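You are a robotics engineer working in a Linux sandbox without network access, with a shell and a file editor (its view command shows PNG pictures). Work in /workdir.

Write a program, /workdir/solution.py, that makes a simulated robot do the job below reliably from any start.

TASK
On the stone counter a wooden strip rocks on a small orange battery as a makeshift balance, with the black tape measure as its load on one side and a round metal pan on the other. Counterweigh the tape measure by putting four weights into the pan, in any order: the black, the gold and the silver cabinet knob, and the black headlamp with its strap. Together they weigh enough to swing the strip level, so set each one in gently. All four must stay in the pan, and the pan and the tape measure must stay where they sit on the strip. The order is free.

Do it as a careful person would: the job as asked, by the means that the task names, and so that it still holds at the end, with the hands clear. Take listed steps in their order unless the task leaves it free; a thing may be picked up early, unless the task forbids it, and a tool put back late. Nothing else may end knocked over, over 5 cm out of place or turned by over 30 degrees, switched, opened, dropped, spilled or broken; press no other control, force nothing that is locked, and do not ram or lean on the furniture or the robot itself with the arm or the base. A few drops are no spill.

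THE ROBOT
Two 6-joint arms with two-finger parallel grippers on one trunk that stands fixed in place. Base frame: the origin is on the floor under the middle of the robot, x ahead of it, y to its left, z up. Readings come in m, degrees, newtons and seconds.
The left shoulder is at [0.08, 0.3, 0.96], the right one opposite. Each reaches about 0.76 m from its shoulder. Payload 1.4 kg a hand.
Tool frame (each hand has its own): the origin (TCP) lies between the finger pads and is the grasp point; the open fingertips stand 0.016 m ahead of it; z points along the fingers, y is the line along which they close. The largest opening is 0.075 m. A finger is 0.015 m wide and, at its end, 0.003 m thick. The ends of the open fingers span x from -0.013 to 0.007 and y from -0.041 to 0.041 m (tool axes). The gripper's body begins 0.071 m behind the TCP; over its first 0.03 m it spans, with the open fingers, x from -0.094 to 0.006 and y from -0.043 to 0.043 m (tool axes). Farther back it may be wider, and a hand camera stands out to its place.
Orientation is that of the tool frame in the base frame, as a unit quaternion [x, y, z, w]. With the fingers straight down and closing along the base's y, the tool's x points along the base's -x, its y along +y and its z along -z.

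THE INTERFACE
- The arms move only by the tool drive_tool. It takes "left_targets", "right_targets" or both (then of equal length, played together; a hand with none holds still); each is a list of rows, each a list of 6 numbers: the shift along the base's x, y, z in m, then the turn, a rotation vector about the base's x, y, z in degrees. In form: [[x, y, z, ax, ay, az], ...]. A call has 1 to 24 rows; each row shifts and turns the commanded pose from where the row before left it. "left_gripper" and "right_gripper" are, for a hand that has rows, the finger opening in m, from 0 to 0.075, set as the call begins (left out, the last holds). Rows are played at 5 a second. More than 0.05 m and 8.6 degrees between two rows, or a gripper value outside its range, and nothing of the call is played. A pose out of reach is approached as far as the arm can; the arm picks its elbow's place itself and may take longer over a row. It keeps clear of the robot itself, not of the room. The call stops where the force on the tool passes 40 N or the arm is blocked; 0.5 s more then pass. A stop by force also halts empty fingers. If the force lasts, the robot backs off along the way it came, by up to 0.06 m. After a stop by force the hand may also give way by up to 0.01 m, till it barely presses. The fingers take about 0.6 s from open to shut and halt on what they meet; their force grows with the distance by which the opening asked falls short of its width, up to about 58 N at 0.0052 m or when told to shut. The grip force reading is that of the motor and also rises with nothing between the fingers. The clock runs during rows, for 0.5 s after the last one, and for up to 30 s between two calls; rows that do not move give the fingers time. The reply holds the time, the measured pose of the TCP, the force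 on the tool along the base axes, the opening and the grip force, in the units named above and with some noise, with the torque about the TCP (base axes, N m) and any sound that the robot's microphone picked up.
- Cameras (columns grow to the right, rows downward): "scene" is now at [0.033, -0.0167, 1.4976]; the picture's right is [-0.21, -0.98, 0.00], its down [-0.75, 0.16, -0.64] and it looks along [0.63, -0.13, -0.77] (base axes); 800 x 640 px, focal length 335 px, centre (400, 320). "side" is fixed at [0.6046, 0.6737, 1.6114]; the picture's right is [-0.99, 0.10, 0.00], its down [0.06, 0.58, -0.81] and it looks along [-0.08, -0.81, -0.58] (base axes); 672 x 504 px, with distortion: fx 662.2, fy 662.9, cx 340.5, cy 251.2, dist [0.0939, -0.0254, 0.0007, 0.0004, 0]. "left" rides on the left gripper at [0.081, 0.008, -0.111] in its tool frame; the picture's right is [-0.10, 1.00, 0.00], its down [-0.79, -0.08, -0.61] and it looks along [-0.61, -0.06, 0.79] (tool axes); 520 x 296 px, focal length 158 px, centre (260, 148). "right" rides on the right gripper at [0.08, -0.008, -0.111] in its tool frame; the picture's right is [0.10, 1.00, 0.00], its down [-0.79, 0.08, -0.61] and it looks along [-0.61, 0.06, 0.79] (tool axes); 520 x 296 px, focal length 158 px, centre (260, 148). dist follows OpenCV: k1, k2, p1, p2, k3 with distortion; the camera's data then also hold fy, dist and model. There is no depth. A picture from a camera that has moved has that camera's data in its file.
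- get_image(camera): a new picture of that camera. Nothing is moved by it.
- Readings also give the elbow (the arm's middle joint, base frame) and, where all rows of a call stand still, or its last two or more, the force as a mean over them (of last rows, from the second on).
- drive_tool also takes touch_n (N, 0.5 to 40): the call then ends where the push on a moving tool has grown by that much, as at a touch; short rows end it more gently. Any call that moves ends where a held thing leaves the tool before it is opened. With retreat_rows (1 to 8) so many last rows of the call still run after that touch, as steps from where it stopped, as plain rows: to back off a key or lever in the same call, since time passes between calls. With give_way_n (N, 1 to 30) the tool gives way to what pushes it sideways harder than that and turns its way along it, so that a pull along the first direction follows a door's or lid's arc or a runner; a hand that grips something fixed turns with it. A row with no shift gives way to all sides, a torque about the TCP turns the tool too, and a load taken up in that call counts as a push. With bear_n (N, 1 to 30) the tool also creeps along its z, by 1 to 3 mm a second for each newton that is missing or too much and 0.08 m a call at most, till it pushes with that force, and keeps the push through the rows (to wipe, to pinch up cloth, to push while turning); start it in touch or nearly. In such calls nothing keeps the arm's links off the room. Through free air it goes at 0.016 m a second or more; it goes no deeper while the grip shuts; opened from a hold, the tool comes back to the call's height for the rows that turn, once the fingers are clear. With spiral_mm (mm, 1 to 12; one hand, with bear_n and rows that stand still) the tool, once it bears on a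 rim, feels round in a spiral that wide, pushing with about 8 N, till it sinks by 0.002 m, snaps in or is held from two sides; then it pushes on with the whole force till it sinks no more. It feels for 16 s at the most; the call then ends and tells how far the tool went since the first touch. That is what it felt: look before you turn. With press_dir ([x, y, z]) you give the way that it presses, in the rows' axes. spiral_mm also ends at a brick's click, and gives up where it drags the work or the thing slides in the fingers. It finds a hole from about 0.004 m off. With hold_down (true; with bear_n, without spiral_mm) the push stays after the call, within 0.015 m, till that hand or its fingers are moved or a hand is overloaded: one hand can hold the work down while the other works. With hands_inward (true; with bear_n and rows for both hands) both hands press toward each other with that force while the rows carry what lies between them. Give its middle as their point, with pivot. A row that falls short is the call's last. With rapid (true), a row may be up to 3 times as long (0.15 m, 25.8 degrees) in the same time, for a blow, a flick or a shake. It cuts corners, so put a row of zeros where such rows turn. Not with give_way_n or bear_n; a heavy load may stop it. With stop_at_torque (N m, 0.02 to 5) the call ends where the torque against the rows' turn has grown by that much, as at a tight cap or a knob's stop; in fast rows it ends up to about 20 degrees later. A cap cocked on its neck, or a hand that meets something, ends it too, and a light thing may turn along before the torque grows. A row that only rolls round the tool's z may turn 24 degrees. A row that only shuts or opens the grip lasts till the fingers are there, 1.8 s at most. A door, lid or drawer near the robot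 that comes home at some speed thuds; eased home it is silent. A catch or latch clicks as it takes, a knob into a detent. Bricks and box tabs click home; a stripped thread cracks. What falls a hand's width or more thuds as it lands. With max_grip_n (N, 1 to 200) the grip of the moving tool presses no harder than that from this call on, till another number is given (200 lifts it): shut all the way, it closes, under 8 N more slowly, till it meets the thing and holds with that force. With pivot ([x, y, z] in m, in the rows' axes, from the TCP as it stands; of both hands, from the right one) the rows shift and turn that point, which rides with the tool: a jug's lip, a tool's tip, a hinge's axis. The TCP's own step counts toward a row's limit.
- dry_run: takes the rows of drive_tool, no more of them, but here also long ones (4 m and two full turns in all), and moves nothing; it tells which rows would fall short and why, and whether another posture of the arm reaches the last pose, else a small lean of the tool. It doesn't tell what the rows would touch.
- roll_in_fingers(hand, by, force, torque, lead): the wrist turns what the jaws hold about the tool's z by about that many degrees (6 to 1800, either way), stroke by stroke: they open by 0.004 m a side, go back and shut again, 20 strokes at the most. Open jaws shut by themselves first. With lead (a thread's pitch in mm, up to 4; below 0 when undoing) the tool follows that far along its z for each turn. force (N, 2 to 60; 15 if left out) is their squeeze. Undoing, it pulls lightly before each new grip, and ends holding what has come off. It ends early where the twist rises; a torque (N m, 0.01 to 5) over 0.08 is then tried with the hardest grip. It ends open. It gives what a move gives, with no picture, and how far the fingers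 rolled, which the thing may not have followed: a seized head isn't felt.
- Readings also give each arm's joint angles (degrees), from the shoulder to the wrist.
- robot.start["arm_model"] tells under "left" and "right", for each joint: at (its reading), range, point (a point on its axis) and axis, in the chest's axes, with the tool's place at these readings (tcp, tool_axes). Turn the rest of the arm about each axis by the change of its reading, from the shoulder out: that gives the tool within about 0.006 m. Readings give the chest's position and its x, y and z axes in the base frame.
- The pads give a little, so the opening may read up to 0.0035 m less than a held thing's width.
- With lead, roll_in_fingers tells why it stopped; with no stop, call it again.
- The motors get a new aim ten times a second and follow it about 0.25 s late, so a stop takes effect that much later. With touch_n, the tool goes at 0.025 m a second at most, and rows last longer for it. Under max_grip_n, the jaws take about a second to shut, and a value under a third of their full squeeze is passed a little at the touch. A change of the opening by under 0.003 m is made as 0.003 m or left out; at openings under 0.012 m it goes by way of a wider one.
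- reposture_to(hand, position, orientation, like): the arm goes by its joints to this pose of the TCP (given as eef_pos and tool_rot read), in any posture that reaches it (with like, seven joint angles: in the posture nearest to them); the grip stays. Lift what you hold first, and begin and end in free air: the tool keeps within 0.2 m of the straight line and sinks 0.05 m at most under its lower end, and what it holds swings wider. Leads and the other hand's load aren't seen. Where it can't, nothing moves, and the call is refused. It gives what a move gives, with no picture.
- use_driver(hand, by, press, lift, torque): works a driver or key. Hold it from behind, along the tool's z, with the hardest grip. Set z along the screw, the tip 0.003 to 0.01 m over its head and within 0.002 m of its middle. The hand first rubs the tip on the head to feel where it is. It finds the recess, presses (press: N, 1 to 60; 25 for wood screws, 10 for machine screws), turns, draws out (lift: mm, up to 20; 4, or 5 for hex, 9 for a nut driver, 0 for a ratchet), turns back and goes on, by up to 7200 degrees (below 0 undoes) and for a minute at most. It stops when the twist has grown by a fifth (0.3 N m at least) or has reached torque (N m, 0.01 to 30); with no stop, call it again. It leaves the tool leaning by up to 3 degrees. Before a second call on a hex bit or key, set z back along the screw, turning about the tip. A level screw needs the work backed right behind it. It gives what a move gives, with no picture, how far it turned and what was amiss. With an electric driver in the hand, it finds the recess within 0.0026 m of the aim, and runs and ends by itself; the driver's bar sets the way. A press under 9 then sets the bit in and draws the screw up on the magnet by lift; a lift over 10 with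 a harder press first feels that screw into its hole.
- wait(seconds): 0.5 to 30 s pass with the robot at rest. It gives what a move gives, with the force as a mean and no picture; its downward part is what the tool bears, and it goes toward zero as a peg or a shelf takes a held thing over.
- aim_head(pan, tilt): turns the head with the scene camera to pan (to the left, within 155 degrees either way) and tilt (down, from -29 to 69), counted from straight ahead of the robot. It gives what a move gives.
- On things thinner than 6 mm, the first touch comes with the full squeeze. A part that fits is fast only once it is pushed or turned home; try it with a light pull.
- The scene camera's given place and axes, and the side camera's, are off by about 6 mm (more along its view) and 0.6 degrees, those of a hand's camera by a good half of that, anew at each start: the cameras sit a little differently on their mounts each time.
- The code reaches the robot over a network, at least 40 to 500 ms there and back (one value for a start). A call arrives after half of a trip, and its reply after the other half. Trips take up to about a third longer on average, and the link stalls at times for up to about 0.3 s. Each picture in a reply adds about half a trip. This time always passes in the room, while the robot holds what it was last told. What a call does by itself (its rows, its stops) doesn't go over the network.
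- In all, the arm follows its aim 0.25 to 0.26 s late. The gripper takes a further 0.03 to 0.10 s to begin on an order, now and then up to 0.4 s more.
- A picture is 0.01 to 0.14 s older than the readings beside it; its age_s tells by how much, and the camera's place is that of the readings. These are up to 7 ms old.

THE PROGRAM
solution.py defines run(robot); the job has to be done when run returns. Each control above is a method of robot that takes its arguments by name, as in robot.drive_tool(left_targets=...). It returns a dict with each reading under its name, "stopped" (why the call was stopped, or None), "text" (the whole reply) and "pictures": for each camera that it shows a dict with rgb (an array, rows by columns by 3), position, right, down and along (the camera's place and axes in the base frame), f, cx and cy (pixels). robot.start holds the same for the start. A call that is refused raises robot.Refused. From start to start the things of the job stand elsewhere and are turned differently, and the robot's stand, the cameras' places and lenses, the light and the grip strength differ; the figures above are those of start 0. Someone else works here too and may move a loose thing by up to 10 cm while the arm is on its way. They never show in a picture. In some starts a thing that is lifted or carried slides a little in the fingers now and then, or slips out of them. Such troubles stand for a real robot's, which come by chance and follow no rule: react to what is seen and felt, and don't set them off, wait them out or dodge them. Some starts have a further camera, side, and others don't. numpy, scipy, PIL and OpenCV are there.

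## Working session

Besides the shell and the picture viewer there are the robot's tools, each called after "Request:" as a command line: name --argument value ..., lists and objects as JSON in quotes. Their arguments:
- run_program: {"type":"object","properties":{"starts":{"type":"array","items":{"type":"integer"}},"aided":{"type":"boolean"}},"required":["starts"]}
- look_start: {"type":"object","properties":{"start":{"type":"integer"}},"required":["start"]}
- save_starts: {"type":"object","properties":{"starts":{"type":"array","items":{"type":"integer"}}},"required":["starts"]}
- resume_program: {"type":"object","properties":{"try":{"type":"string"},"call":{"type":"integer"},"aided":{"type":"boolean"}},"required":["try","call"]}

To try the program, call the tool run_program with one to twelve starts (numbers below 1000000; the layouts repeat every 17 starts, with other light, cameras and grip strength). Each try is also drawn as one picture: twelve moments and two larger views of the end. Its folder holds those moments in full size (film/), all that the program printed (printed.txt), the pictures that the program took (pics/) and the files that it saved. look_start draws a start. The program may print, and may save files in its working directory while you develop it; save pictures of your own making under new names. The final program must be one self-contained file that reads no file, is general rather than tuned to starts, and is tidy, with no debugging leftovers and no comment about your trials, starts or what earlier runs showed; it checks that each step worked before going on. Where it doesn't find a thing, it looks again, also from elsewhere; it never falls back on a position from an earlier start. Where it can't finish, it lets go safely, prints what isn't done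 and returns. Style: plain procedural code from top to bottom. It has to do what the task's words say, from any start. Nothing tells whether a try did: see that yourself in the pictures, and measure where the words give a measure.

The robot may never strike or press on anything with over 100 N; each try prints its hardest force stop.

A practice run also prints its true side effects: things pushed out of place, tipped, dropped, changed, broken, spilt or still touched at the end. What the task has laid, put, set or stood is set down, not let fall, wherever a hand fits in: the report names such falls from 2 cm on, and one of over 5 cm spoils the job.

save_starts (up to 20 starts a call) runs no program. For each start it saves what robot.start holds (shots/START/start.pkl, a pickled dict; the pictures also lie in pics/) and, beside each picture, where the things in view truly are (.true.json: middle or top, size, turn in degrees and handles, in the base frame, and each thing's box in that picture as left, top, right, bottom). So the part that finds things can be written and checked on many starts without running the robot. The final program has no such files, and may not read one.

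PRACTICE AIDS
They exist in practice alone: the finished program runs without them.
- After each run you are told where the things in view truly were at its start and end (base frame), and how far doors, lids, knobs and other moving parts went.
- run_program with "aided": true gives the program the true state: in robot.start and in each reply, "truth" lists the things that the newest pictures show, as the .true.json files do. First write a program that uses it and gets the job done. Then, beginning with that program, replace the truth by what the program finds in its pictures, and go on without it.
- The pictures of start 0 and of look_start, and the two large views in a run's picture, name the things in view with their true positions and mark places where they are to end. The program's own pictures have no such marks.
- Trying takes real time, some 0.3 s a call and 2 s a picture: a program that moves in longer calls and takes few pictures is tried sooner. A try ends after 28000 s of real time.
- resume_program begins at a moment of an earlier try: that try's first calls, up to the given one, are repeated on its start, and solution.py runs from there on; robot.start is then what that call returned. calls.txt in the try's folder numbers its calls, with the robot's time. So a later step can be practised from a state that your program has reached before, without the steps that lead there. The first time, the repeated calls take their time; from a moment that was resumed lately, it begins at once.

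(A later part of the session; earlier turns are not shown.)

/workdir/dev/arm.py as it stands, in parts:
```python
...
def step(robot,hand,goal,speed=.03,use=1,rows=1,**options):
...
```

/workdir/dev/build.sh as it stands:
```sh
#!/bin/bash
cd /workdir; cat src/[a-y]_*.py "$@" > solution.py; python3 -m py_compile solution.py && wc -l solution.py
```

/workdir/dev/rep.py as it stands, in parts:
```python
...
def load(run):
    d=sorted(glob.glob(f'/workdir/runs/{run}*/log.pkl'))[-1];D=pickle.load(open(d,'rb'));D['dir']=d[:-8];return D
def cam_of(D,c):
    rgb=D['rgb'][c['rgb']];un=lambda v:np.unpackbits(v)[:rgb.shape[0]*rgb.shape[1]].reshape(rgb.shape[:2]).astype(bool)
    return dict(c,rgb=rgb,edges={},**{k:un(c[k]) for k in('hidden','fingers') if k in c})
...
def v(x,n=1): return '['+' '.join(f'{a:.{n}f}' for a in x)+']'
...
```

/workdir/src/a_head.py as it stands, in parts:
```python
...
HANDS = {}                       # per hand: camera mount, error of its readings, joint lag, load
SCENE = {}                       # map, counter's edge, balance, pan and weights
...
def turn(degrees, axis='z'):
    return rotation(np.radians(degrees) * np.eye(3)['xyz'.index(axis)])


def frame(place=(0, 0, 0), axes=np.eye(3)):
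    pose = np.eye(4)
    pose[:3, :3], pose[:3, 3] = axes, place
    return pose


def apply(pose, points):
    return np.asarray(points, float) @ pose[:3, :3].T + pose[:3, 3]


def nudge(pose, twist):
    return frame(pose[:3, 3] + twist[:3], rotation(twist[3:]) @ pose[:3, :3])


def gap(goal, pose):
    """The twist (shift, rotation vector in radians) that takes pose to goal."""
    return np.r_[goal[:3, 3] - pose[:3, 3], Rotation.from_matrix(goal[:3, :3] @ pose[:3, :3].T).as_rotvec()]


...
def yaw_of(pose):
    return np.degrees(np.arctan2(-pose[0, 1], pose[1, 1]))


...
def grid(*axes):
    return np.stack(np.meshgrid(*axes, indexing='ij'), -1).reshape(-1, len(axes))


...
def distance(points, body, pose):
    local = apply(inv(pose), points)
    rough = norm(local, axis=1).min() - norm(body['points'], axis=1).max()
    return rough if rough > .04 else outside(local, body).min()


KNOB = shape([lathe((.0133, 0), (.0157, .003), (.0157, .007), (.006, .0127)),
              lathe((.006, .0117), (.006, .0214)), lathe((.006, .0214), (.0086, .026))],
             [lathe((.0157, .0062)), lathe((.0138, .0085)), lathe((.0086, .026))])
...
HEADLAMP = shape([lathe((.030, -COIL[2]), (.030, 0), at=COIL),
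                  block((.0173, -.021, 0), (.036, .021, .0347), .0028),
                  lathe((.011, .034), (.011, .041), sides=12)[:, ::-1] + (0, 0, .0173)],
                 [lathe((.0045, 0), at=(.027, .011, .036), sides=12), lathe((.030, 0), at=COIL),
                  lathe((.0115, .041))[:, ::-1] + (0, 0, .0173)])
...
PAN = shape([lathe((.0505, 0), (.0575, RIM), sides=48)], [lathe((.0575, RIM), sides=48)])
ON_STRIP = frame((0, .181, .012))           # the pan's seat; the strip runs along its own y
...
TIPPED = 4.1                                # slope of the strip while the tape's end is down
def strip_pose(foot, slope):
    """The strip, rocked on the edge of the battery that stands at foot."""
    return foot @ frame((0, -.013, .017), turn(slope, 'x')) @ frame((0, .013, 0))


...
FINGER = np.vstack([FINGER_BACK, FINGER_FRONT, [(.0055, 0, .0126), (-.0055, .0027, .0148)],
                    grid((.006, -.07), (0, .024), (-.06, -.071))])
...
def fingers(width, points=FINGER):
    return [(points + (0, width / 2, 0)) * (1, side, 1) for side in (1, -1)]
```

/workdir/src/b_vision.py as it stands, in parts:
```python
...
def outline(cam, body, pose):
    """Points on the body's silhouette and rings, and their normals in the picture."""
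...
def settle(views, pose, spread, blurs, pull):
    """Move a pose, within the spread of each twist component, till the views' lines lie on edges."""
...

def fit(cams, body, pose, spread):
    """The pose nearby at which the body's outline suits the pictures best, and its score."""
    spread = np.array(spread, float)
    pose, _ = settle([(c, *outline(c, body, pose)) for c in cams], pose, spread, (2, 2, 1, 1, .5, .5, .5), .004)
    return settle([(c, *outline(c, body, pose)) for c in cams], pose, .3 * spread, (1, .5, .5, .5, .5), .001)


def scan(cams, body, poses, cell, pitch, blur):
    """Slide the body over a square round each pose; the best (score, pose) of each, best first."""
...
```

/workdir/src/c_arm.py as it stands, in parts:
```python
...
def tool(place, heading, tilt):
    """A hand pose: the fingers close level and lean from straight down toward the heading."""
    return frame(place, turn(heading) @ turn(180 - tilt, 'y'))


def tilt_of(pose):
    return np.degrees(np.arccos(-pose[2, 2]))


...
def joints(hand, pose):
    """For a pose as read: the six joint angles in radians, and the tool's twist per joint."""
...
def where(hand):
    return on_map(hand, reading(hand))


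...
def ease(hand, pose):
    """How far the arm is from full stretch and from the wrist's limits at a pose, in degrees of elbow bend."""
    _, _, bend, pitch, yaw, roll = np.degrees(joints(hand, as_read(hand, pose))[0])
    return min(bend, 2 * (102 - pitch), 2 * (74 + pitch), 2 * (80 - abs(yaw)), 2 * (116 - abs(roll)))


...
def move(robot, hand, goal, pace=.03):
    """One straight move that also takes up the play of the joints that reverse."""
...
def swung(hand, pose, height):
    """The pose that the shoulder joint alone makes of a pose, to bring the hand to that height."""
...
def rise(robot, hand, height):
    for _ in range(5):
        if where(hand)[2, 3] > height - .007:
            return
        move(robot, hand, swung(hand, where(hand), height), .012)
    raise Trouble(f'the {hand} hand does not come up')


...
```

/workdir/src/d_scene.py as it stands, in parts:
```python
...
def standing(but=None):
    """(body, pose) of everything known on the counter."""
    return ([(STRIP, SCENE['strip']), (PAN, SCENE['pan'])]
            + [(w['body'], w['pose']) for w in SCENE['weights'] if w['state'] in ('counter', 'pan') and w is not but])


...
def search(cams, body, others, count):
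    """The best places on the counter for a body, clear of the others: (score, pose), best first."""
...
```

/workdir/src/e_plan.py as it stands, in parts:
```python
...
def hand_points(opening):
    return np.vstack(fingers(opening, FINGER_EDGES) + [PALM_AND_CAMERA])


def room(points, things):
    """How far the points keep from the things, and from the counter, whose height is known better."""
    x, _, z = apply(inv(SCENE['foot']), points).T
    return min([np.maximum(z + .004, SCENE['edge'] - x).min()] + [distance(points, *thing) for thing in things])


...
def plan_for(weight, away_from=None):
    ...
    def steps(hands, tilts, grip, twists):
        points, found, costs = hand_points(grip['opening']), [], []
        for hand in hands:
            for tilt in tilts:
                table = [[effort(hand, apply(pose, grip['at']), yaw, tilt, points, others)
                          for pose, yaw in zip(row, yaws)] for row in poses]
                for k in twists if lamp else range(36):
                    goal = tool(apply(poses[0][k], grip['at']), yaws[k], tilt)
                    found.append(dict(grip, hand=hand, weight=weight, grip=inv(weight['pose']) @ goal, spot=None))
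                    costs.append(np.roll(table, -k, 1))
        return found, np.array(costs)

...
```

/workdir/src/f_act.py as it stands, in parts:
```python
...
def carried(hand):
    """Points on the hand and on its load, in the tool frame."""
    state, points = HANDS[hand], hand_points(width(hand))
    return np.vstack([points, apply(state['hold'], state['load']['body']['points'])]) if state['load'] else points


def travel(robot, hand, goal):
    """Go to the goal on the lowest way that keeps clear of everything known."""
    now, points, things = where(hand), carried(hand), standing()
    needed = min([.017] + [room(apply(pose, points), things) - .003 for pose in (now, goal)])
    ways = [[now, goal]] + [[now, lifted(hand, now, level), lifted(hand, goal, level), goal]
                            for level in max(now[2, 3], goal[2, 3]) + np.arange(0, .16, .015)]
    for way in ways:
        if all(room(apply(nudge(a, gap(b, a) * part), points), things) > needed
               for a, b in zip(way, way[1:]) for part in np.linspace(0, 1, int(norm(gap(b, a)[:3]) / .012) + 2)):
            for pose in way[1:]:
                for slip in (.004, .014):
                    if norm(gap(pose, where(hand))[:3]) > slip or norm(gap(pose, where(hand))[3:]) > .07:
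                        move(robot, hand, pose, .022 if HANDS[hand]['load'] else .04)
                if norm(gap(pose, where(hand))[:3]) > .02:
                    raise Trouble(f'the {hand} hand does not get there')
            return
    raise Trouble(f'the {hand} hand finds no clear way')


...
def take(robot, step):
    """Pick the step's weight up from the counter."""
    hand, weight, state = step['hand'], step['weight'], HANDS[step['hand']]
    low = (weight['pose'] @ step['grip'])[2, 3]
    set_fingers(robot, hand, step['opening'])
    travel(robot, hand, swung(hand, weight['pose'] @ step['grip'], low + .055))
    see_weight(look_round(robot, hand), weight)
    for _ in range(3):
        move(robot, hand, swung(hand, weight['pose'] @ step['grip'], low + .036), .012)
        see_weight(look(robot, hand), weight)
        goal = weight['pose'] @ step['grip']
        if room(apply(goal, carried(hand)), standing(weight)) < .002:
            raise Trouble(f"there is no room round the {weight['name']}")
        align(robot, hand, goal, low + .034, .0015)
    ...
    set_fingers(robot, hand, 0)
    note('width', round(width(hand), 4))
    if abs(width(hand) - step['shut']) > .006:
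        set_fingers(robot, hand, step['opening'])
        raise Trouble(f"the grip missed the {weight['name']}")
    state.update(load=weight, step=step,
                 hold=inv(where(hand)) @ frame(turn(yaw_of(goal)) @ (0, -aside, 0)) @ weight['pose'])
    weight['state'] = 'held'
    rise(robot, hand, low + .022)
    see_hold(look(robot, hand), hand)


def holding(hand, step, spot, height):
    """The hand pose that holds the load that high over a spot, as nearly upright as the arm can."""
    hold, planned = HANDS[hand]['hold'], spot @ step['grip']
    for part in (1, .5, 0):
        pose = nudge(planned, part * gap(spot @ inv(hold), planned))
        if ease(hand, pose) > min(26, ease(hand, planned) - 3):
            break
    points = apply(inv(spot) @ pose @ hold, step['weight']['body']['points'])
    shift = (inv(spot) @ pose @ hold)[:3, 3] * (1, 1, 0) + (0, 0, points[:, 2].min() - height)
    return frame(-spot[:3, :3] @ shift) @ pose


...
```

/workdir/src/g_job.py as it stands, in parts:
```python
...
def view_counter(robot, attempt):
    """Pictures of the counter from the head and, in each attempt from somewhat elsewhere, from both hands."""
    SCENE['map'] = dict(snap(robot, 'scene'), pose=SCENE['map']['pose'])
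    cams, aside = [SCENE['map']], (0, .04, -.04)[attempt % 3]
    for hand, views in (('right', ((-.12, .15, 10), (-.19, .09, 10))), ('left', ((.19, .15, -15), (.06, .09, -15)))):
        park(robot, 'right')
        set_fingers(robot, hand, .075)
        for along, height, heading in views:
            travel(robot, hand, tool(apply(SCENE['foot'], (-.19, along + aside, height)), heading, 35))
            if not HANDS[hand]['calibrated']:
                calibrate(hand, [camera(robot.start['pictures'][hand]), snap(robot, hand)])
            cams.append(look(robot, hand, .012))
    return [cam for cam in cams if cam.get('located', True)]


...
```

```bash
cd /workdir; python3 dev/rep.py 014_start21 93 160 "look note text move fit truth" | cut -c1-130 | grep -v found; ls runs/014_start29; sed -n '/^ *9[0-9]/p' runs/014_start29/calls.txt | cut -c1-200 | head -12
```

```text
127     move l [548 115 999] [2.2 -1.2 4.9] [-7.1, 4.1, -2.8]
127 look l 444 [-2.5 -3.4 -1.2 -0.1 0.0 -0.6] at [545 112 998] h18 t50 w75.0
127   fit see_weight HEADLAMP 0.32 [1.0 1.7 0.0 -0.0 -0.0 1.5]
130     move l [548 117 978] [0.7 -0.7 3.8] [-6.4, 3.8, -1.0]
130 look l 508 [-0.0 0.1 0.0 -0.1 0.0 0.0] at [548 117 978] h20 t48 w75.0
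130   fit see_weight HEADLAMP 0.37 [-0.6 2.2 0.0 0.0 -0.0 6.3]
133     move l [547 121 973] [-0.3 0.1 -3.2] [-9.4, 6.0, -3.4]
134     move l [548 122 954] [1.0 0.6 2.9] [-6.8, 4.0, -1.7]
135     move l [547 121 943] [-0.6 -0.7 0.3] [0.0, -0.2, 1.8]
136     move l [548 122 940] [0.3 0.9 1.5] [0.2, -0.9, 2.3]
137     move l [547 122 937] [-0.1 0.0 -1.3] [-4.8, 3.5, -1.1]
137 look l 453 [-0.4 1.0 -0.2 -0.0 -0.0 0.0] at [547 123 936] h27 t45 w75.0
137   fit see_weight HEADLAMP 0.28 [0.2 0.0 0.0 -0.0 0.0 -0.3]
137 NOTE miss [-0.5 -2.   1.6]
141 NOTE width 0.0643
142     move l [546 124 953] [-1.0 1.6 -7.0] [2.8, -1.6, -1.9]
142 look l 498 [0.1 -0.6 -0.3 0.0 0.0 -0.0] at [546 124 953] h27 t46 w64.3
142   fit see_hold HEADLAMP 0.35 [-3.6 1.1 1.1 1.1 -1.2 0.1]
149     move l [517 264 972] [-2.2 -0.4 8.3] [4.8, 0.0, 0.2]
149 TRUE drain pan [607 155 981 -102 4]
149 look l 393 [-0.7 -0.9 -1.7 0.7 -0.2 0.2] at [516 263 971] h-70 t44 w63.8
149   fit see_hold HEADLAMP 0.37 [-2.3 -0.6 -1.0 -0.9 1.5 3.3]
152     move l [518 264 945] [-1.0 0.9 -15.1] [-9.4, -3.2, -3.8]
153     move l [519 263 942] [0.7 -0.4 2.6] [-3.4, -0.6, 0.4]
154     move l [520 263 941] [1.0 0.0 2.1] [0.0, -0.1, 1.2]
155     move l [519 263 937] [-0.8 -0.5 -1.4] [0.4, -0.6, 0.3]
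158     move l [519 262 982] [0.2 -0.7 1.9] [-0.3, 0.0, -1.4]
158 look l 254 [0.3 0.6 -0.0 0.0 0.0 0.0] at [519 263 982] h-74 t47 w74.7
158   fit see_weight HEADLAMP 0.31 [-0.8 -1.4 0.0 0.0 0.0 -3.7]
158 NOTE step left headlamp relay
calls.txt
film
film.png
log.pkl
pics
printed.txt
solution.py
90 187.3 s get_image
91 190.5 s drive_tool
92 192.1 s drive_tool
93 192.3 s get_image
94 196.0 s drive_tool
95 196.3 s get_image
96 199.3 s drive_tool
97 201.3 s drive_tool
98 202.3 s drive_tool
99 204.5 s wait
```

```bash
cd /workdir; python3 dev/rep.py 014_start31 280 490 pic see_weight
```

```text
(no output)
```

View /workdir/v/a.png

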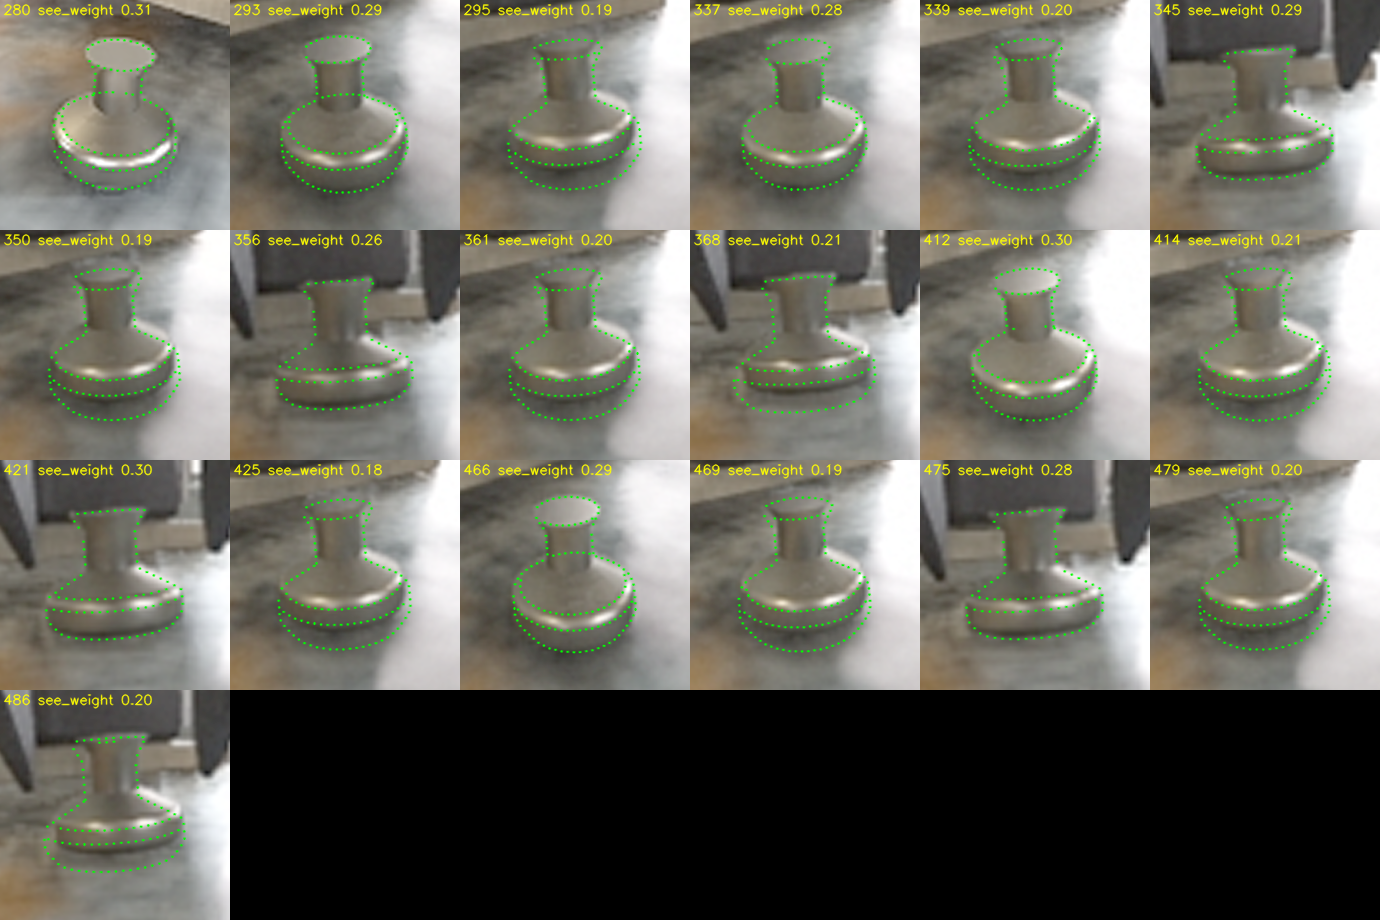

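```bash
cd /workdir; cat > dev/t29.py <<'E'
exec(open('/workdir/dev/rep.py').read().split("if __name__")[0])
D=load('014_start31')
good=None
for e in D['log']:
    if e[0]=='fit' and e[2]=='see_weight' and 279<e[1]<490:
        c=cam_of(D,e[3][0]);good=good if good is not None else e[6]
        d=(good[:3,3]-c['pose'][:3,3])*(1,1,0);d/=norm(d)
        row=[scan([c],KNOB,[frame(d*k*.001)@good],.003,.0005,.5)[0][0] for k in range(-10,7,2)]
        print(f'{e[1]:.0f} {e[7]:.2f} along {gap(e[6],good)[:3]@d*1e3:5.1f}',v(row,2))
# path in 21
D=load('014_start21');SCENE.update(D['scene']);strip=strip_pose(SCENE['foot'],TIPPED);SCENE.update(strip=strip,pan=strip@ON_STRIP,weights=[])
m=[e for e in D['log'] if e[0]=='move' and 141<e[1]<150];a,b=m[0][4],m[1][3]
f=[e for e in D['log'] if e[0]=='fit' and e[2]=='see_hold' and 141<e[1]<143][0]
lamp=[e for e in D['log'] if e[0]=='fit' and e[2]=='see_weight' and 136<e[1]<138][0][6];g=[e for e in D['log'] if e[0]=='look' and 136<e[1]<138][0][5]
P=hand_points(.064);L=apply(inv(g)@lamp,HEADLAMP['points'])
for s in np.linspace(0,1,11):
    T=nudge(a,gap(b,a)*s);print(f'{s:.1f}',v(T[:3,3]*1e3,0),*[f'{distance(apply(T,X),PAN,SCENE["pan"])*1e3:.0f}' for X in (P,L)])
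E
python3 dev/t29.py; python3 - <<'E'
exec(open('/workdir/dev/rep.py').read().split("if __name__")[0])
D=load('014_start29')
for e in D['log']:
    if e[0]=='look' and 186<e[1]<197:
        print(round(e[1]),v(gap(e[5],e[7])*U),v(np.degrees(joints('left',e[7])[0]),0));off=gap(e[5],e[7])
    if e[0]=='move' and 198<e[1]<203:
        print(round(e[1]),'goal',v(e[3][:3,3]*1e3,0),f'h{yaw_of(e[3]):.0f} t{tilt_of(e[3]):.0f}',v(np.degrees(joints('left',nudge(e[3],-off))[0]),0),'got',v(np.degrees(joints('left',nudge(e[4],-off))[0]),0))
print(D['scene']['pan'][:3,3])
E
grep -n '"range"' -A3 shots/0/*.json 2>/dev/null | head -0; python3 -c "
import pickle;s=pickle.load(open('/workdir/shots/0/start.pkl','rb'));m=s['arm_model']['left'];print([ (j['at'],j['range']) for j in (m['joints'] if 'joints' in m else m)])"
```

```text
280 0.31 along   0.0 [0.09 0.08 0.16 0.16 0.26 0.27 0.27 0.17 0.13]
293 0.29 along  -0.8 [0.08 0.13 0.16 0.20 0.27 0.27 0.26 0.13 0.10]
295 0.19 along  -7.8 [0.16 0.17 0.18 0.23 0.29 0.28 0.27 0.21 0.15]
337 0.28 along  -0.7 [0.08 0.17 0.18 0.17 0.26 0.26 0.25 0.17 0.15]
339 0.20 along  -6.4 [0.15 0.18 0.18 0.21 0.29 0.28 0.27 0.20 0.16]
345 0.29 along  -2.0 [0.14 0.16 0.21 0.26 0.26 0.26 0.24 0.19 0.20]
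350 0.19 along  -7.2 [0.15 0.18 0.17 0.21 0.29 0.29 0.26 0.19 0.14]
356 0.26 along  -1.8 [0.15 0.18 0.22 0.24 0.24 0.23 0.20 0.19 0.19]
361 0.20 along  -7.4 [0.16 0.18 0.18 0.21 0.27 0.27 0.25 0.20 0.14]
368 0.21 along -14.1 [0.14 0.15 0.20 0.25 0.25 0.25 0.24 0.20 0.21]
412 0.30 along  -0.8 [0.08 0.15 0.16 0.18 0.27 0.29 0.28 0.16 0.13]
414 0.21 along  -6.9 [0.15 0.19 0.19 0.21 0.28 0.28 0.26 0.21 0.15]
421 0.30 along  -1.4 [0.16 0.17 0.23 0.26 0.27 0.27 0.24 0.21 0.22]
425 0.18 along  -7.6 [0.15 0.17 0.17 0.22 0.28 0.28 0.24 0.19 0.14]
466 0.29 along   0.0 [0.08 0.10 0.16 0.16 0.26 0.26 0.26 0.17 0.11]
469 0.19 along  -6.8 [0.13 0.18 0.17 0.21 0.27 0.27 0.26 0.18 0.16]
475 0.28 along  -1.9 [0.15 0.17 0.22 0.26 0.26 0.26 0.25 0.20 0.20]
479 0.20 along  -7.4 [0.17 0.18 0.19 0.22 0.28 0.28 0.26 0.20 0.16]
486 0.20 along -14.1 [0.15 0.18 0.23 0.26 0.27 0.26 0.23 0.21 0.23]
0.0 [546 124 953] 8 -2
0.1 [543 138 955] 7 -3
0.2 [541 152 956] 8 -3
0.3 [538 166 957] 12 -2
0.4 [535 180 958] 19 5
0.5 [533 194 959] 29 13
0.6 [530 208 960] 41 23
0.7 [527 222 961] 54 34
0.8 [525 236 962] 60 46
0.9 [522 250 963] 47 58
1.0 [519 264 964] 55 49
187 [6.7 7.1 10.7 -2.6 -2.9 1.0] [-8 -55 78 3 20 -6]
192 [6.7 5.9 10.4 -2.6 -2.9 0.5] [-8 -57 78 3 20 -6]
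196 [5.5 7.5 11.0 -2.6 -1.9 1.1] [-11 -57 77 7 -4 4]
199 goal [648 185 1054] h-15 t66 [-11 -61 61 27 -4 4] got [-11 -61 61 26 -5 4]
201 goal [741 101 1054] h-15 t68 [-18 -25 0 49 4 4] got [-17 -30 7 46 2 4]
202 goal [741 101 1054] h-15 t68 [-18 -25 0 49 4 4] got [-17 -29 7 46 2 4]
[0.7262 0.1071 0.9579]Traceback (most recent call last):
  File "<string>", line 2, in <module>
    import pickle;s=pickle.load(open('/workdir/shots/0/start.pkl','rb'));m=s['arm_model']['left'];print([ (j['at'],j['range']) for j in (m['joints'] if 'joints' in m else m)])
                                                                                                           ~^^^^^^
TypeError: string indices must be integers, not 'str'
```

```bash
cd /workdir; cat > dev/ed.py <<'E'
def sub(f,a,b):
    f='/workdir/src/'+f;s=open(f).read();assert s.count(a)==1,(f,a,s.count(a));open(f,'w').write(s.replace(a,b))
def redef(f,name,new):
    import re
    f='/workdir/src/'+f;s=open(f).read();i=s.index(f'def {name}(');m=re.search(r'\n\n\n(?=\S)',s[i:]);j=i+m.start() if m else len(s.rstrip())
    open(f,'w').write(s[:i]+new.strip('\n')+s[j:])
E
python3 - <<'E'
exec(open('/workdir/dev/ed.py').read())
redef('b_vision.py','fit','''
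def fit(cams, body, pose, spread):
    """The pose nearby at which the body's outline suits the pictures best, and its score."""
    spread, views = np.array(spread, float), [(c, *outline(c, body, pose)) for c in cams]
    pose, _ = best_of(settle(views, pose, spread, blurs, .004) for blurs in ((2, 2, 1, 1, .5, .5, .5), (.5,) * 5))
    return settle([(c, *outline(c, body, pose)) for c in cams], pose, .3 * spread, (1, .5, .5, .5, .5), .001)
''')
sub('b_vision.py','def fit(','''def best_of(found):
    return max(found, key=lambda pair: pair[1])


def fit(''')
sub('f_act.py','def travel(','''def way_out(hand, pose, lifts=(0, .012, .024)):
    """The pose a short way off that best leads the hand and its load out of a narrow place."""
    points, things, found = carried(hand), standing(), []
    for shift in grid(np.arange(-2, 3) * .012, np.arange(-2, 3) * .012, lifts):
        out = swung(hand, frame(shift) @ pose, pose[2, 3] + shift[2])
        spare = np.array([room(apply(nudge(pose, gap(out, pose) * part), points), things) for part in (.3, .6, 1)])
        found.append((out, -norm(shift) - 200 * ((.017 - spare).clip(0) ** 2).sum() - (ease(hand, out) < 20)))
    return best_of(found)[0]


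def travel(''')
sub('f_act.py','''    now, points, things = where(hand), carried(hand), standing()
''','''    now, points, things = where(hand), carried(hand), standing()
    if room(apply(now, points), things) < .012:
        move(robot, hand, way_out(hand, now), .012)
        now = where(hand)
''')
sub('f_act.py',"travel(robot, hand, swung(hand, weight['pose'] @ step['grip'], low + .055))","travel(robot, hand, way_out(hand, swung(hand, weight['pose'] @ step['grip'], low + .055)))")
sub('f_act.py','''    rise(robot, hand, low + .022)
''','''    move(robot, hand, way_out(hand, where(hand), [.022]), .012)
    rise(robot, hand, low + .022)
''')
redef('f_act.py','holding','''
def holding(hand, spot, height):
    """The hand pose that holds the load that high over a spot, as nearly upright as the arm's reach allows."""
    state, found = HANDS[hand], []
    for lean in range(11):
        pose = inv(state['hold']) @ frame(axes=turn(-lean, 'y'))
        load = pose @ state['hold']
        lowest = apply(load, state['load']['body']['points'])[:, 2].min()
        pose = spot @ frame((-load[0, 3], -load[1, 3], height - lowest)) @ pose
        found.append((pose, min(28, ease(hand, pose)) - lean))
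    return best_of(found)[0]
''')
s=open('/workdir/src/f_act.py').read().replace('holding(hand, step, ','holding(hand, ');open('/workdir/src/f_act.py','w').write(s)
sub('e_plan.py','''        points, found, costs = hand_points(grip['opening']), [], []
        for hand in hands:
            for tilt in tilts:
''','''        tips, found, costs = np.vstack(fingers(grip['opening'], FINGER[[0, 1, 5, 6, 7]])), [], []
        for hand in hands:
            for tilt in tilts:
                up = tool((0, 0, 0), 0, tilt)[2, :3]
                points = np.vstack([hand_points(grip['opening']), tips + .02 * up, tips + .04 * up])
''')
sub('g_job.py','''            travel(robot, hand, tool(apply(SCENE['foot'], (-.19, along + aside, height)), heading, 35))
''','''            view = tool(apply(SCENE['foot'], (-.19, along + aside, height)), heading, 35)
            while ease(hand, view) < 35 and view[0, 3] > .4:
                view[0, 3] -= .005
            travel(robot, hand, view)
''')
E
python3 dev/t29.py | head -1; python3 - <<'E'
exec(open('/workdir/dev/rep.py').read().split("if __name__")[0])
for run in ('014_start31','014_start22','014_start18'):
  D=load(run);out=[]
  for e in D['log']:
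    if e[0]=='fit' and e[2]=='see_weight':
        c=cam_of(D,e[3][0]);T,s=fit([c],globals()[e[4]],e[5],(.005,.005,0,0,0,.1*(e[4]!='KNOB')))
        if norm(gap(T,e[6])[:3])>.001 or s<.25: out.append(f'{e[1]:.0f}{e[4][0]} {e[7]:.2f}>{s:.2f} d{norm(gap(T,e[6])[:3])*1e3:.0f}')
  print(run,out)
E
cat dev/t19.py
```

```text
280 0.31 along   0.0 [0.09 0.08 0.16 0.16 0.26 0.27 0.27 0.17 0.13]
014_start31 ['67H 0.09>0.09 d1', '123H 0.25>0.27 d1', '125H 0.25>0.25 d0', '295K 0.19>0.32 d7', '339K 0.20>0.31 d6', '350K 0.19>0.32 d7', '361K 0.20>0.30 d7', '368K 0.21>0.29 d13', '414K 0.21>0.30 d6', '425K 0.18>0.31 d7', '469K 0.19>0.30 d6', '479K 0.20>0.31 d7', '486K 0.20>0.29 d13']
014_start22 ['112H 0.25>0.25 d0', '145H 0.24>0.24 d0', '300K 0.23>0.23 d0']
014_start18 ['76H 0.33>0.32 d1', '150H 0.25>0.25 d0']
exec(open('/workdir/dev/lib.py').read())
def setup(s,rng=None):
    b=true_of(s,'battery')[0]['centre'];foot=frame((b[0],b[1],TOP));strip=strip_pose(foot,TIPPED)
    SCENE.update(foot=foot,strip=strip,pan=strip@ON_STRIP,edge=-.16,weights=[])
    for h in SIDE: HANDS[h]=dict(offsets=np.zeros(18),load=None)
    for t in truth(s):
        if 'knob' in t['name']: SCENE['weights'].append(dict(name='knob',body=KNOB,state='counter',pose=frame(t['centre'][:2]+[TOP])))
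        if 'headlamp' in t['name']: SCENE['weights'].append(dict(name='headlamp',body=HEADLAMP,state='counter',pose=frame(t['centre'][:2]+[TOP],turn(t['yaw']-90))))
if __name__=='__main__':
  for s in map(int,sys.argv[1:]) if sys.argv[1:] else range(17):
    setup(s);out=[];t0=time.time()
    for k in range(12):
        if all(w['state']=='pan' for w in SCENE['weights']): break
        try: p=plan()
        except Trouble as e: out.append(str(e));break
        w=p['weight'];G=w['pose']@p['grip'];r=room(apply(G,hand_points(p['opening'])),standing(w))
        txt=f"{p['hand'][0].upper()}{w['name'][0]} h{yaw_of(G):.0f} t{tilt_of(G):.0f} r{r*1e3:.0f} b{ease(p['hand'],G):.0f}"
        if p['spot'] is not None:
            w['pose']=p['spot'];txt+=f">y{w['pose'][1,3]:.2f} h{yaw_of(w['pose']@p['grip']):.0f}"+(f" yaw{yaw_of(w['pose']):.0f}" if w['body'] is HEADLAMP else '')
        else: w['state']='pan';w['pose']=SCENE['pan']
        out.append(txt)
    print(s,f'{time.time()-t0:.0f}s',' | '.join(out))
```

```bash
cd /workdir; sed -i 's/edge=-.16,weights=\[\])/edge=-.16,weights=[],mistaken=[])/' dev/t19.py; (python3 dev/t19.py 0 1 2 3 4 5 6 7 8 > /tmp/p1 &  python3 dev/t19.py 9 10 11 12 13 14 15 16 > /tmp/p2; wait); cat /tmp/p1 /tmp/p2 | sed 's/ b[0-9]*//g' | cut -c1-210; dev/build.sh dev/hooks.py
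```

```text
0 10s Lh h22 t67 r24 | Lk h-40 t65 r22 | Lk h-40 t68 r23 | Rk h-0 t45 r20>y-0.08 h20 | Lk h-30 t65 r22
1 28s Lh h-30 t45 r14>y0.26 h60 yaw-90 | Lh h-60 t40 r14>y0.32 h20 yaw-10 | Lh h-10 t55 r22 | Lk h-30 t53 r21 | Lk h-40 t62 r22 | Rk h10 t45 r20>y-0.08 h20 | Lk h-40 t53 r21
2 23s Lh h-57 t35 r14>y0.13 h-7 yaw-37 | Lh h-37 t53 r20 | Lk h-30 t52 r20 | Lk h-30 t52 r20 | Lk h-30 t61 r18
3 19s Rh h71 t45 r14>y0.02 h-9 yaw11 | Lh h11 t47 r21 | Lk h-40 t46 r20 | Lk h-30 t55 r14 | Lk h-50 t55 r17
4 25s Rh h0 t50 r15>y0.06 h80 yaw-100 | Lh h-100 t47 r15 | Lk h-40 t46 r20 | Lk h-40 t55 r21 | Rk h10 t45 r19>y-0.13 h20 | Lk h-40 t52 r20
5 31s Lh h-20 t45 r14>y0.26 h60 yaw-90 | Lh h-60 t40 r14>y0.32 h20 yaw-10 | Lh h-10 t55 r22 | Lk h-30 t56 r21 | Lk h-40 t56 r21 | Rk h-0 t45 r20>y-0.08 h20 | Lk h-40 t53 r21
6 18s Lh h-55 t50 r10>y0.06 h-5 yaw-35 | Lh h-35 t55 r22 | Lk h-40 t53 r21 | Lk h-30 t56 r21 | Rk h-0 t45 r20>y-0.08 h20 | Lk h-40 t53 r21
7 20s Lh h-30 t40 r13>y0.21 h50 yaw-100 | Lh h-70 t45 r14>y0.32 h20 yaw-10 | Lh h-10 t55 r22 | Lk h-30 t53 r21 | Lk h-40 t53 r21 | Lk h-40 t62 r22
8 11s Lh h-8 t55 r12 | Lk h-30 t53 r21 | Lk h-40 t62 r22 | Rk h-0 t45 r20>y-0.08 h20 | Lk h-40 t53 r21
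9 30s Rh h45 t50 r13>y0.01 h65 yaw-85 | Lh h-55 t45 r14>y0.01 h-5 yaw-35 | Lh h-35 t57 r23 | Lk h-40 t59 r18 | Lk h-30 t65 r20 | Rk h-10 t45 r20>y-0.08 h20 | Lk h-40 t56 r21
10 11s Lh h-73 t53 r13 | Lk h-30 t52 r20 | Lk h-40 t52 r20 | Rk h10 t45 r20>y-0.08 h20 | Lk h-40 t52 r20
11 29s Rh h23 t50 r15>y0.01 h63 yaw-87 | Lh h-57 t45 r14>y0.01 h-7 yaw-37 | Lh h-37 t57 r23 | Lk h-30 t59 r17 | Lk h-30 t65 r18 | Rk h-10 t45 r20>y-0.08 h20 | Lk h-40 t56 r21
12 32s Lh h-23 t55 r15>y0.26 h57 yaw-93 | Lh h-63 t50 r13>y0.27 h17 yaw-13 | Lh h-13 t67 r16 | Lk h-30 t68 r12 | Rk h10 t45 r20>y-0.08 h20 | Lk h-30 t65 r22 | Rk h-0 t45 r20>y-0.08 h20 | Lk h-30 t65 r22
13 32s Lh h-32 t45 r14>y0.26 h58 yaw-92 | Lh h-62 t40 r14>y0.26 h8 yaw-22 | Lh h-22 t57 r23 | Lk h-20 t62 r15 | Lk h-50 t62 r22 | Rk h-0 t45 r18>y-0.08 h20 | Lk h-40 t56 r21
14 15s Lh h-84 t47 r11 | Lk h-40 t46 r20 | Lk h-20 t55 r16 | Rk h-0 t45 r13>y-0.13 h20 | Lk h-40 t52 r20
15 26s Lh h-34 t45 r14>y0.26 h56 yaw-94 | Lh h-64 t40 r14>y0.32 h16 yaw-14 | Lh h-14 t55 r22 | Lk h-40 t53 r21 | Lk h-40 t56 r21 | Rk h-0 t45 r17>y-0.08 h20 | Lk h-40 t53 r21
16 27s Rh h54 t50 r13>y-0.04 h64 yaw-86 | Lh h-56 t55 r14>y-0.04 h-6 yaw-36 | Lh h-36 t67 r16 | Rk h10 t50 r20>y-0.08 h20 | Lk h-30 t65 r22 | Rk h10 t45 r20>y-0.08 h20 | Lk h-30 t65 r22 | Rk h-0 t45 r20>y-0.08 
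1072 solution.py
```

Request:
run_program --starts '[29,33,34,23,24,26,27,28]' --aided true

```text
start 29: the program ran to its end; ended at 884 s after 395 calls; force stops 0; side effects: headlamp is still touched; picture: runs/015_start29/film.png
truly, at the start (base frame, m): cabinet knob middle [0.634, -0.125, 0.928], turned 15.0 degrees; drain pan middle [0.71, 0.1, 0.98], turned -90.0 degrees; cabinet knob middle [0.634, -0.189, 0.928], turned 74.0 degrees; cabinet knob middle [0.599, -0.309, 0.928], turned 13.0 degrees; headlamp middle [0.618, 0.002, 0.933], turned -83.0 degrees; tape measure middle [0.71, -0.24, 0.953], turned -90.0 degrees; cap nut middle [0.772, 0.337, 0.919], turned -90.0 degrees; nine volt battery middle [0.71, -0.08, 0.923], turned 0.0 degrees; marked trim strip middle [0.71, -0.081, 0.939], turned -90.0 degrees; cap nut middle [0.781, 0.314, 0.919], turned -90.0 degrees
truly, at the end (base frame, m): cabinet knob middle [0.634, -0.125, 0.928], turned 15.0 degrees; drain pan middle [0.71, 0.1, 0.98], turned -90.0 degrees; cabinet knob middle [0.634, -0.189, 0.928], turned 74.0 degrees; cabinet knob middle [0.599, -0.309, 0.928], turned 13.0 degrees; headlamp middle [0.697, 0.107, 1.116], turned 75.0 degrees; tape measure middle [0.71, -0.24, 0.953], turned -90.0 degrees; pendant lamp middle [0.85, 0.056, 1.662], turned -90.0 degrees; marked trim strip middle [0.71, -0.081, 0.939], turned -90.0 degrees; nine volt battery middle [0.71, -0.08, 0.923], turned 0.0 degrees; cap nut middle [0.781, 0.314, 0.919], turned -90.0 degrees; lamp bracket middle [0.851, 0.276, 0.935], turned -70.0 degrees; cap nut middle [0.772, 0.337, 0.919], turned -90.0 degrees
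70 the headlamp is not seen where it was
250 the left hand was stopped: stopped in row 3 (left hand): the held thing left the tool; the commanded pose is now the measured one
365 the left hand was stopped: stopped in row 1 (left hand): the held thing left the tool; the commanded pose is now the measured one
454 the left hand does not find its place over the counter
525 the left hand does not get there
614 the left hand does not find its place over the counter
722 the left hand does not find its place over the counter
795 the headlamp is not seen where it was
884 the left hand does not find its place over the counter

start 33: the program ran to its end; ended at 816 s after 375 calls; force stops 0; side effects: none; picture: runs/015_start33/film.png
truly, at the start (base frame, m): cabinet knob middle [0.647, -0.146, 0.928], turned 83.0 degrees; drain pan middle [0.71, 0.1, 0.98], turned -90.0 degrees; cabinet knob middle [0.582, -0.212, 0.928], turned 31.0 degrees; cabinet knob middle [0.625, -0.324, 0.928], turned 44.0 degrees; headlamp middle [0.612, -0.058, 0.933], turned -6.0 degrees; tape measure middle [0.71, -0.24, 0.953], turned -90.0 degrees; cap nut middle [0.772, 0.337, 0.919], turned -90.0 degrees; cap nut middle [0.781, 0.314, 0.919], turned -90.0 degrees; nine volt battery middle [0.71, -0.08, 0.923], turned 0.0 degrees; marked trim strip middle [0.71, -0.081, 0.939], turned -90.0 degrees
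truly, at the end (base frame, m): cabinet knob middle [0.708, 0.128, 0.988], turned 102.0 degrees; drain pan middle [0.715, 0.101, 0.968], turned -92.0 degrees; cabinet knob middle [0.704, 0.086, 0.988], turned 56.0 degrees; cabinet knob middle [0.682, 0.109, 0.988], turned 80.0 degrees; headlamp middle [0.714, 0.102, 0.967], turned 71.0 degrees; tape measure middle [0.709, -0.239, 0.963], turned -91.0 degrees
truly, parts that move: pliers handle turns from 0 (shut) to 30 (open) degrees: 0 at the start, 0 to 0 on the way, 0 at the end
197 the left hand does not find its place over the counter
297 the left hand does not find its place over the counter
Done: the weights are in the pan and the strip has swung level.

start 34: the program ran to its end; ended at 708 s after 291 calls; force stops 0; side effects: none; picture: runs/015_start34/film.png
truly, at the start (base frame, m): cabinet knob middle [0.583, -0.084, 0.928], turned 121.0 degrees; drain pan middle [0.71, 0.1, 0.98], turned -90.0 degrees; cabinet knob middle [0.599, -0.151, 0.928], turned -164.0 degrees; cabinet knob middle [0.61, -0.317, 0.928], turned -93.0 degrees; headlamp middle [0.588, 0.037, 0.933], turned 112.0 degrees; tape measure middle [0.71, -0.24, 0.953], turned -90.0 degrees; cap nut middle [0.772, 0.337, 0.919], turned -90.0 degrees; nine volt battery middle [0.71, -0.08, 0.923], turned 0.0 degrees; marked trim strip middle [0.71, -0.081, 0.939], turned -90.0 degrees; cap nut middle [0.781, 0.314, 0.919], turned -90.0 degrees
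truly, at the end (base frame, m): cabinet knob middle [0.584, -0.084, 0.928], turned 120.0 degrees; drain pan middle [0.71, 0.1, 0.98], turned -90.0 degrees; cabinet knob middle [0.599, -0.151, 0.928], turned -164.0 degrees; cabinet knob middle [0.61, -0.317, 0.928], turned -93.0 degrees; headlamp middle [0.56, 0.021, 0.933], turned 103.0 degrees; tape measure middle [0.71, -0.24, 0.953], turned -90.0 degrees; marked trim strip middle [0.71, -0.081, 0.939], turned -90.0 degrees; nine volt battery middle [0.71, -0.08, 0.923], turned 0.0 degrees; cap nut middle [0.781, 0.314, 0.919], turned -90.0 degrees; cap nut middle [0.772, 0.337, 0.919], turned -90.0 degrees; lamp bracket middle [0.851, 0.276, 0.935], turned -70.0 degrees; pendant lamp middle [0.85, 0.056, 1.662], turned -90.0 degrees
73 the headlamp is not seen where it was
159 the right hand does not come down
252 the left hand does not find its place over the counter
332 the headlamp is not seen where it was
431 the left hand does not find its place over the counter
541 the left hand does not find its place over the counter
561 the headlamp is not seen where it was
650 the right hand does not come down
708 the left hand does not get there

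start 23: the program ran to its end; ended at 472 s after 230 calls; force stops 0; side effects: none; picture: runs/015_start23/film.png
truly, at the start (base frame, m): cabinet knob middle [0.525, -0.059, 0.928], turned -77.0 degrees; drain pan middle [0.66, 0.15, 0.98], turned -90.0 degrees; cabinet knob middle [0.586, -0.08, 0.928], turned 121.0 degrees; cabinet knob middle [0.565, -0.274, 0.928], turned 168.0 degrees; headlamp middle [0.586, 0.03, 0.933], turned 5.0 degrees; tape measure middle [0.66, -0.19, 0.953], turned -90.0 degrees; cap nut middle [0.722, 0.387, 0.919], turned -90.0 degrees; cap nut middle [0.731, 0.364, 0.919], turned -90.0 degrees; nine volt battery middle [0.66, -0.03, 0.923], turned 0.0 degrees; marked trim strip middle [0.66, -0.031, 0.939], turned -90.0 degrees; lamp bracket middle [0.801, 0.326, 0.935], turned -70.0 degrees
truly, at the end (base frame, m): cabinet knob middle [0.658, 0.175, 0.989], turned -51.0 degrees; drain pan middle [0.66, 0.152, 0.968], turned -90.0 degrees; cabinet knob middle [0.648, 0.134, 0.988], turned 137.0 degrees; cabinet knob middle [0.628, 0.161, 0.989], turned -147.0 degrees; headlamp middle [0.655, 0.152, 0.968], turned 76.0 degrees; tape measure middle [0.66, -0.189, 0.962], turned -90.0 degrees
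truly, parts that move: pliers handle turns from 0 (shut) to 30 (open) degrees: 0 at the start, 0 to 0 on the way, 0 at the end
130 the left hand was stopped: stopped in row 5 (left hand): the held thing left the tool; the commanded pose is now the measured one
Done: the weights are in the pan and the strip has swung level.

start 24: the program ran to its end; ended at 426 s after 252 calls; force stops 0; side effects: cabinet knob is still touched; picture: runs/015_start24/film.png
truly, at the start (base frame, m): cabinet knob middle [0.556, -0.008, 0.928], turned -167.0 degrees; drain pan middle [0.66, 0.15, 0.98], turned -90.0 degrees; cabinet knob middle [0.514, -0.123, 0.928], turned 76.0 degrees; cabinet knob middle [0.55, -0.18, 0.928], turned 78.0 degrees; headlamp middle [0.557, 0.06, 0.933], turned -90.0 degrees; tape measure middle [0.66, -0.19, 0.953], turned -90.0 degrees; cap nut middle [0.722, 0.387, 0.919], turned -90.0 degrees; cap nut middle [0.731, 0.364, 0.919], turned -90.0 degrees; nine volt battery middle [0.66, -0.03, 0.923], turned 0.0 degrees; marked trim strip middle [0.66, -0.031, 0.939], turned -90.0 degrees; lamp bracket middle [0.801, 0.326, 0.935], turned -70.0 degrees
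truly, at the end (base frame, m): cabinet knob middle [0.662, 0.168, 1.002], turned -150.0 degrees; drain pan middle [0.664, 0.148, 0.98], turned -90.0 degrees; cabinet knob middle [0.652, 0.128, 0.999], turned 101.0 degrees; cabinet knob middle [0.541, -0.174, 1.023], turned 77.0 degrees; headlamp middle [0.661, 0.15, 0.979], turned 80.0 degrees; tape measure middle [0.66, -0.19, 0.953], turned -90.0 degrees; marked trim strip middle [0.66, -0.031, 0.939], turned -90.0 degrees; nine volt battery middle [0.66, -0.03, 0.923], turned 0.0 degrees; pendant lamp middle [0.8, 0.106, 1.662], turned -90.0 degrees
140 the headlamp is not seen where it was
342 the left hand does not find its place over the counter
356 the left hand does not find its place over the counter
369 the left hand does not find its place over the counter
380 the left hand does not find its place over the counter
391 the left hand does not find its place over the counter
402 the left hand does not find its place over the counter
414 the left hand does not find its place over the counter
426 the left hand does not find its place over the counter

start 26: the program ran to its end; ended at 566 s after 286 calls; force stops 0; side effects: none; picture: runs/015_start26/film.png
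truly, at the start (base frame, m): cabinet knob middle [0.572, -0.11, 0.928], turned 164.0 degrees; drain pan middle [0.66, 0.1, 0.98], turned -90.0 degrees; cabinet knob middle [0.574, -0.18, 0.928], turned 60.0 degrees; cabinet knob middle [0.554, -0.356, 0.928], turned -120.0 degrees; headlamp middle [0.574, -0.015, 0.933], turned -15.0 degrees; tape measure middle [0.66, -0.24, 0.953], turned -90.0 degrees; cap nut middle [0.722, 0.337, 0.919], turned -90.0 degrees; cap nut middle [0.731, 0.314, 0.919], turned -90.0 degrees; nine volt battery middle [0.66, -0.08, 0.923], turned 0.0 degrees; marked trim strip middle [0.66, -0.081, 0.939], turned -90.0 degrees; lamp bracket middle [0.801, 0.276, 0.935], turned -70.0 degrees
truly, at the end (base frame, m): cabinet knob middle [0.657, 0.123, 0.989], turned -175.0 degrees; drain pan middle [0.66, 0.103, 0.968], turned -90.0 degrees; cabinet knob middle [0.648, 0.086, 0.988], turned 89.0 degrees; cabinet knob middle [0.626, 0.113, 0.989], turned -72.0 degrees; headlamp middle [0.655, 0.102, 0.968], turned 68.0 degrees; tape measure middle [0.66, -0.239, 0.962], turned -90.0 degrees
119 the headlamp is not seen where it was
260 the left hand does not get there
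Done: the weights are in the pan and the strip has swung level.

start 27: the program ran to its end; ended at 463 s after 235 calls; force stops 0; side effects: none; picture: runs/015_start27/film.png
truly, at the start (base frame, m): cabinet knob middle [0.521, 0.011, 0.928], turned -30.0 degrees; drain pan middle [0.66, 0.2, 0.98], turned -90.0 degrees; cabinet knob middle [0.537, -0.084, 0.928], turned 6.0 degrees; cabinet knob middle [0.591, -0.193, 0.928], turned 156.0 degrees; headlamp middle [0.534, 0.128, 0.933], turned 17.0 degrees; tape measure middle [0.66, -0.14, 0.953], turned -90.0 degrees; nine volt battery middle [0.66, 0.02, 0.923], turned 0.0 degrees; marked trim strip middle [0.66, 0.019, 0.939], turned -90.0 degrees; lamp bracket middle [0.801, 0.376, 0.935], turned -70.0 degrees
truly, at the end (base frame, m): cabinet knob middle [0.657, 0.222, 0.989], turned -9.0 degrees; drain pan middle [0.662, 0.203, 0.968], turned -90.0 degrees; cabinet knob middle [0.651, 0.184, 0.988], turned 36.0 degrees; cabinet knob middle [0.629, 0.207, 0.989], turned -153.0 degrees; headlamp middle [0.658, 0.205, 0.968], turned 83.0 degrees; tape measure middle [0.66, -0.139, 0.962], turned -90.0 degrees; cap nut middle [0.722, 0.437, 0.919], turned -90.0 degrees
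truly, parts that move: pliers handle turns from 0 (shut) to 30 (open) degrees: 0 at the start, 0 to 0 on the way, 0 at the end
72 the headlamp is not seen where it was
165 the headlamp is not seen where it was
Done: the weights are in the pan and the strip has swung level.

start 28: the program ran to its end; ended at 429 s after 234 calls; force stops 0; side effects: none; picture: runs/015_start28/film.png
truly, at the start (base frame, m): cabinet knob middle [0.59, -0.097, 0.928], turned 176.0 degrees; drain pan middle [0.66, 0.1, 0.98], turned -90.0 degrees; cabinet knob middle [0.581, -0.174, 0.928], turned -142.0 degrees; cabinet knob middle [0.585, -0.354, 0.928], turned -104.0 degrees; headlamp middle [0.538, 0.031, 0.933], turned -37.0 degrees; tape measure middle [0.66, -0.24, 0.953], turned -90.0 degrees; cap nut middle [0.722, 0.337, 0.919], turned -90.0 degrees; cap nut middle [0.731, 0.314, 0.919], turned -90.0 degrees; nine volt battery middle [0.66, -0.08, 0.923], turned 0.0 degrees; marked trim strip middle [0.66, -0.081, 0.939], turned -90.0 degrees; lamp bracket middle [0.801, 0.276, 0.935], turned -70.0 degrees
truly, at the end (base frame, m): cabinet knob middle [0.665, 0.125, 0.989], turned -172.0 degrees; drain pan middle [0.661, 0.102, 0.968], turned -90.0 degrees; cabinet knob middle [0.65, 0.088, 0.988], turned -132.0 degrees; cabinet knob middle [0.631, 0.115, 0.989], turned -55.0 degrees; headlamp middle [0.66, 0.104, 0.968], turned 71.0 degrees; tape measure middle [0.66, -0.239, 0.962], turned -90.0 degrees
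truly, parts that move: pliers handle turns from 0 (shut) to 30 (open) degrees: 0 at the start, 0 to 0 on the way, 0 at the end
Done: the weights are in the pan and the strip has swung level.
```

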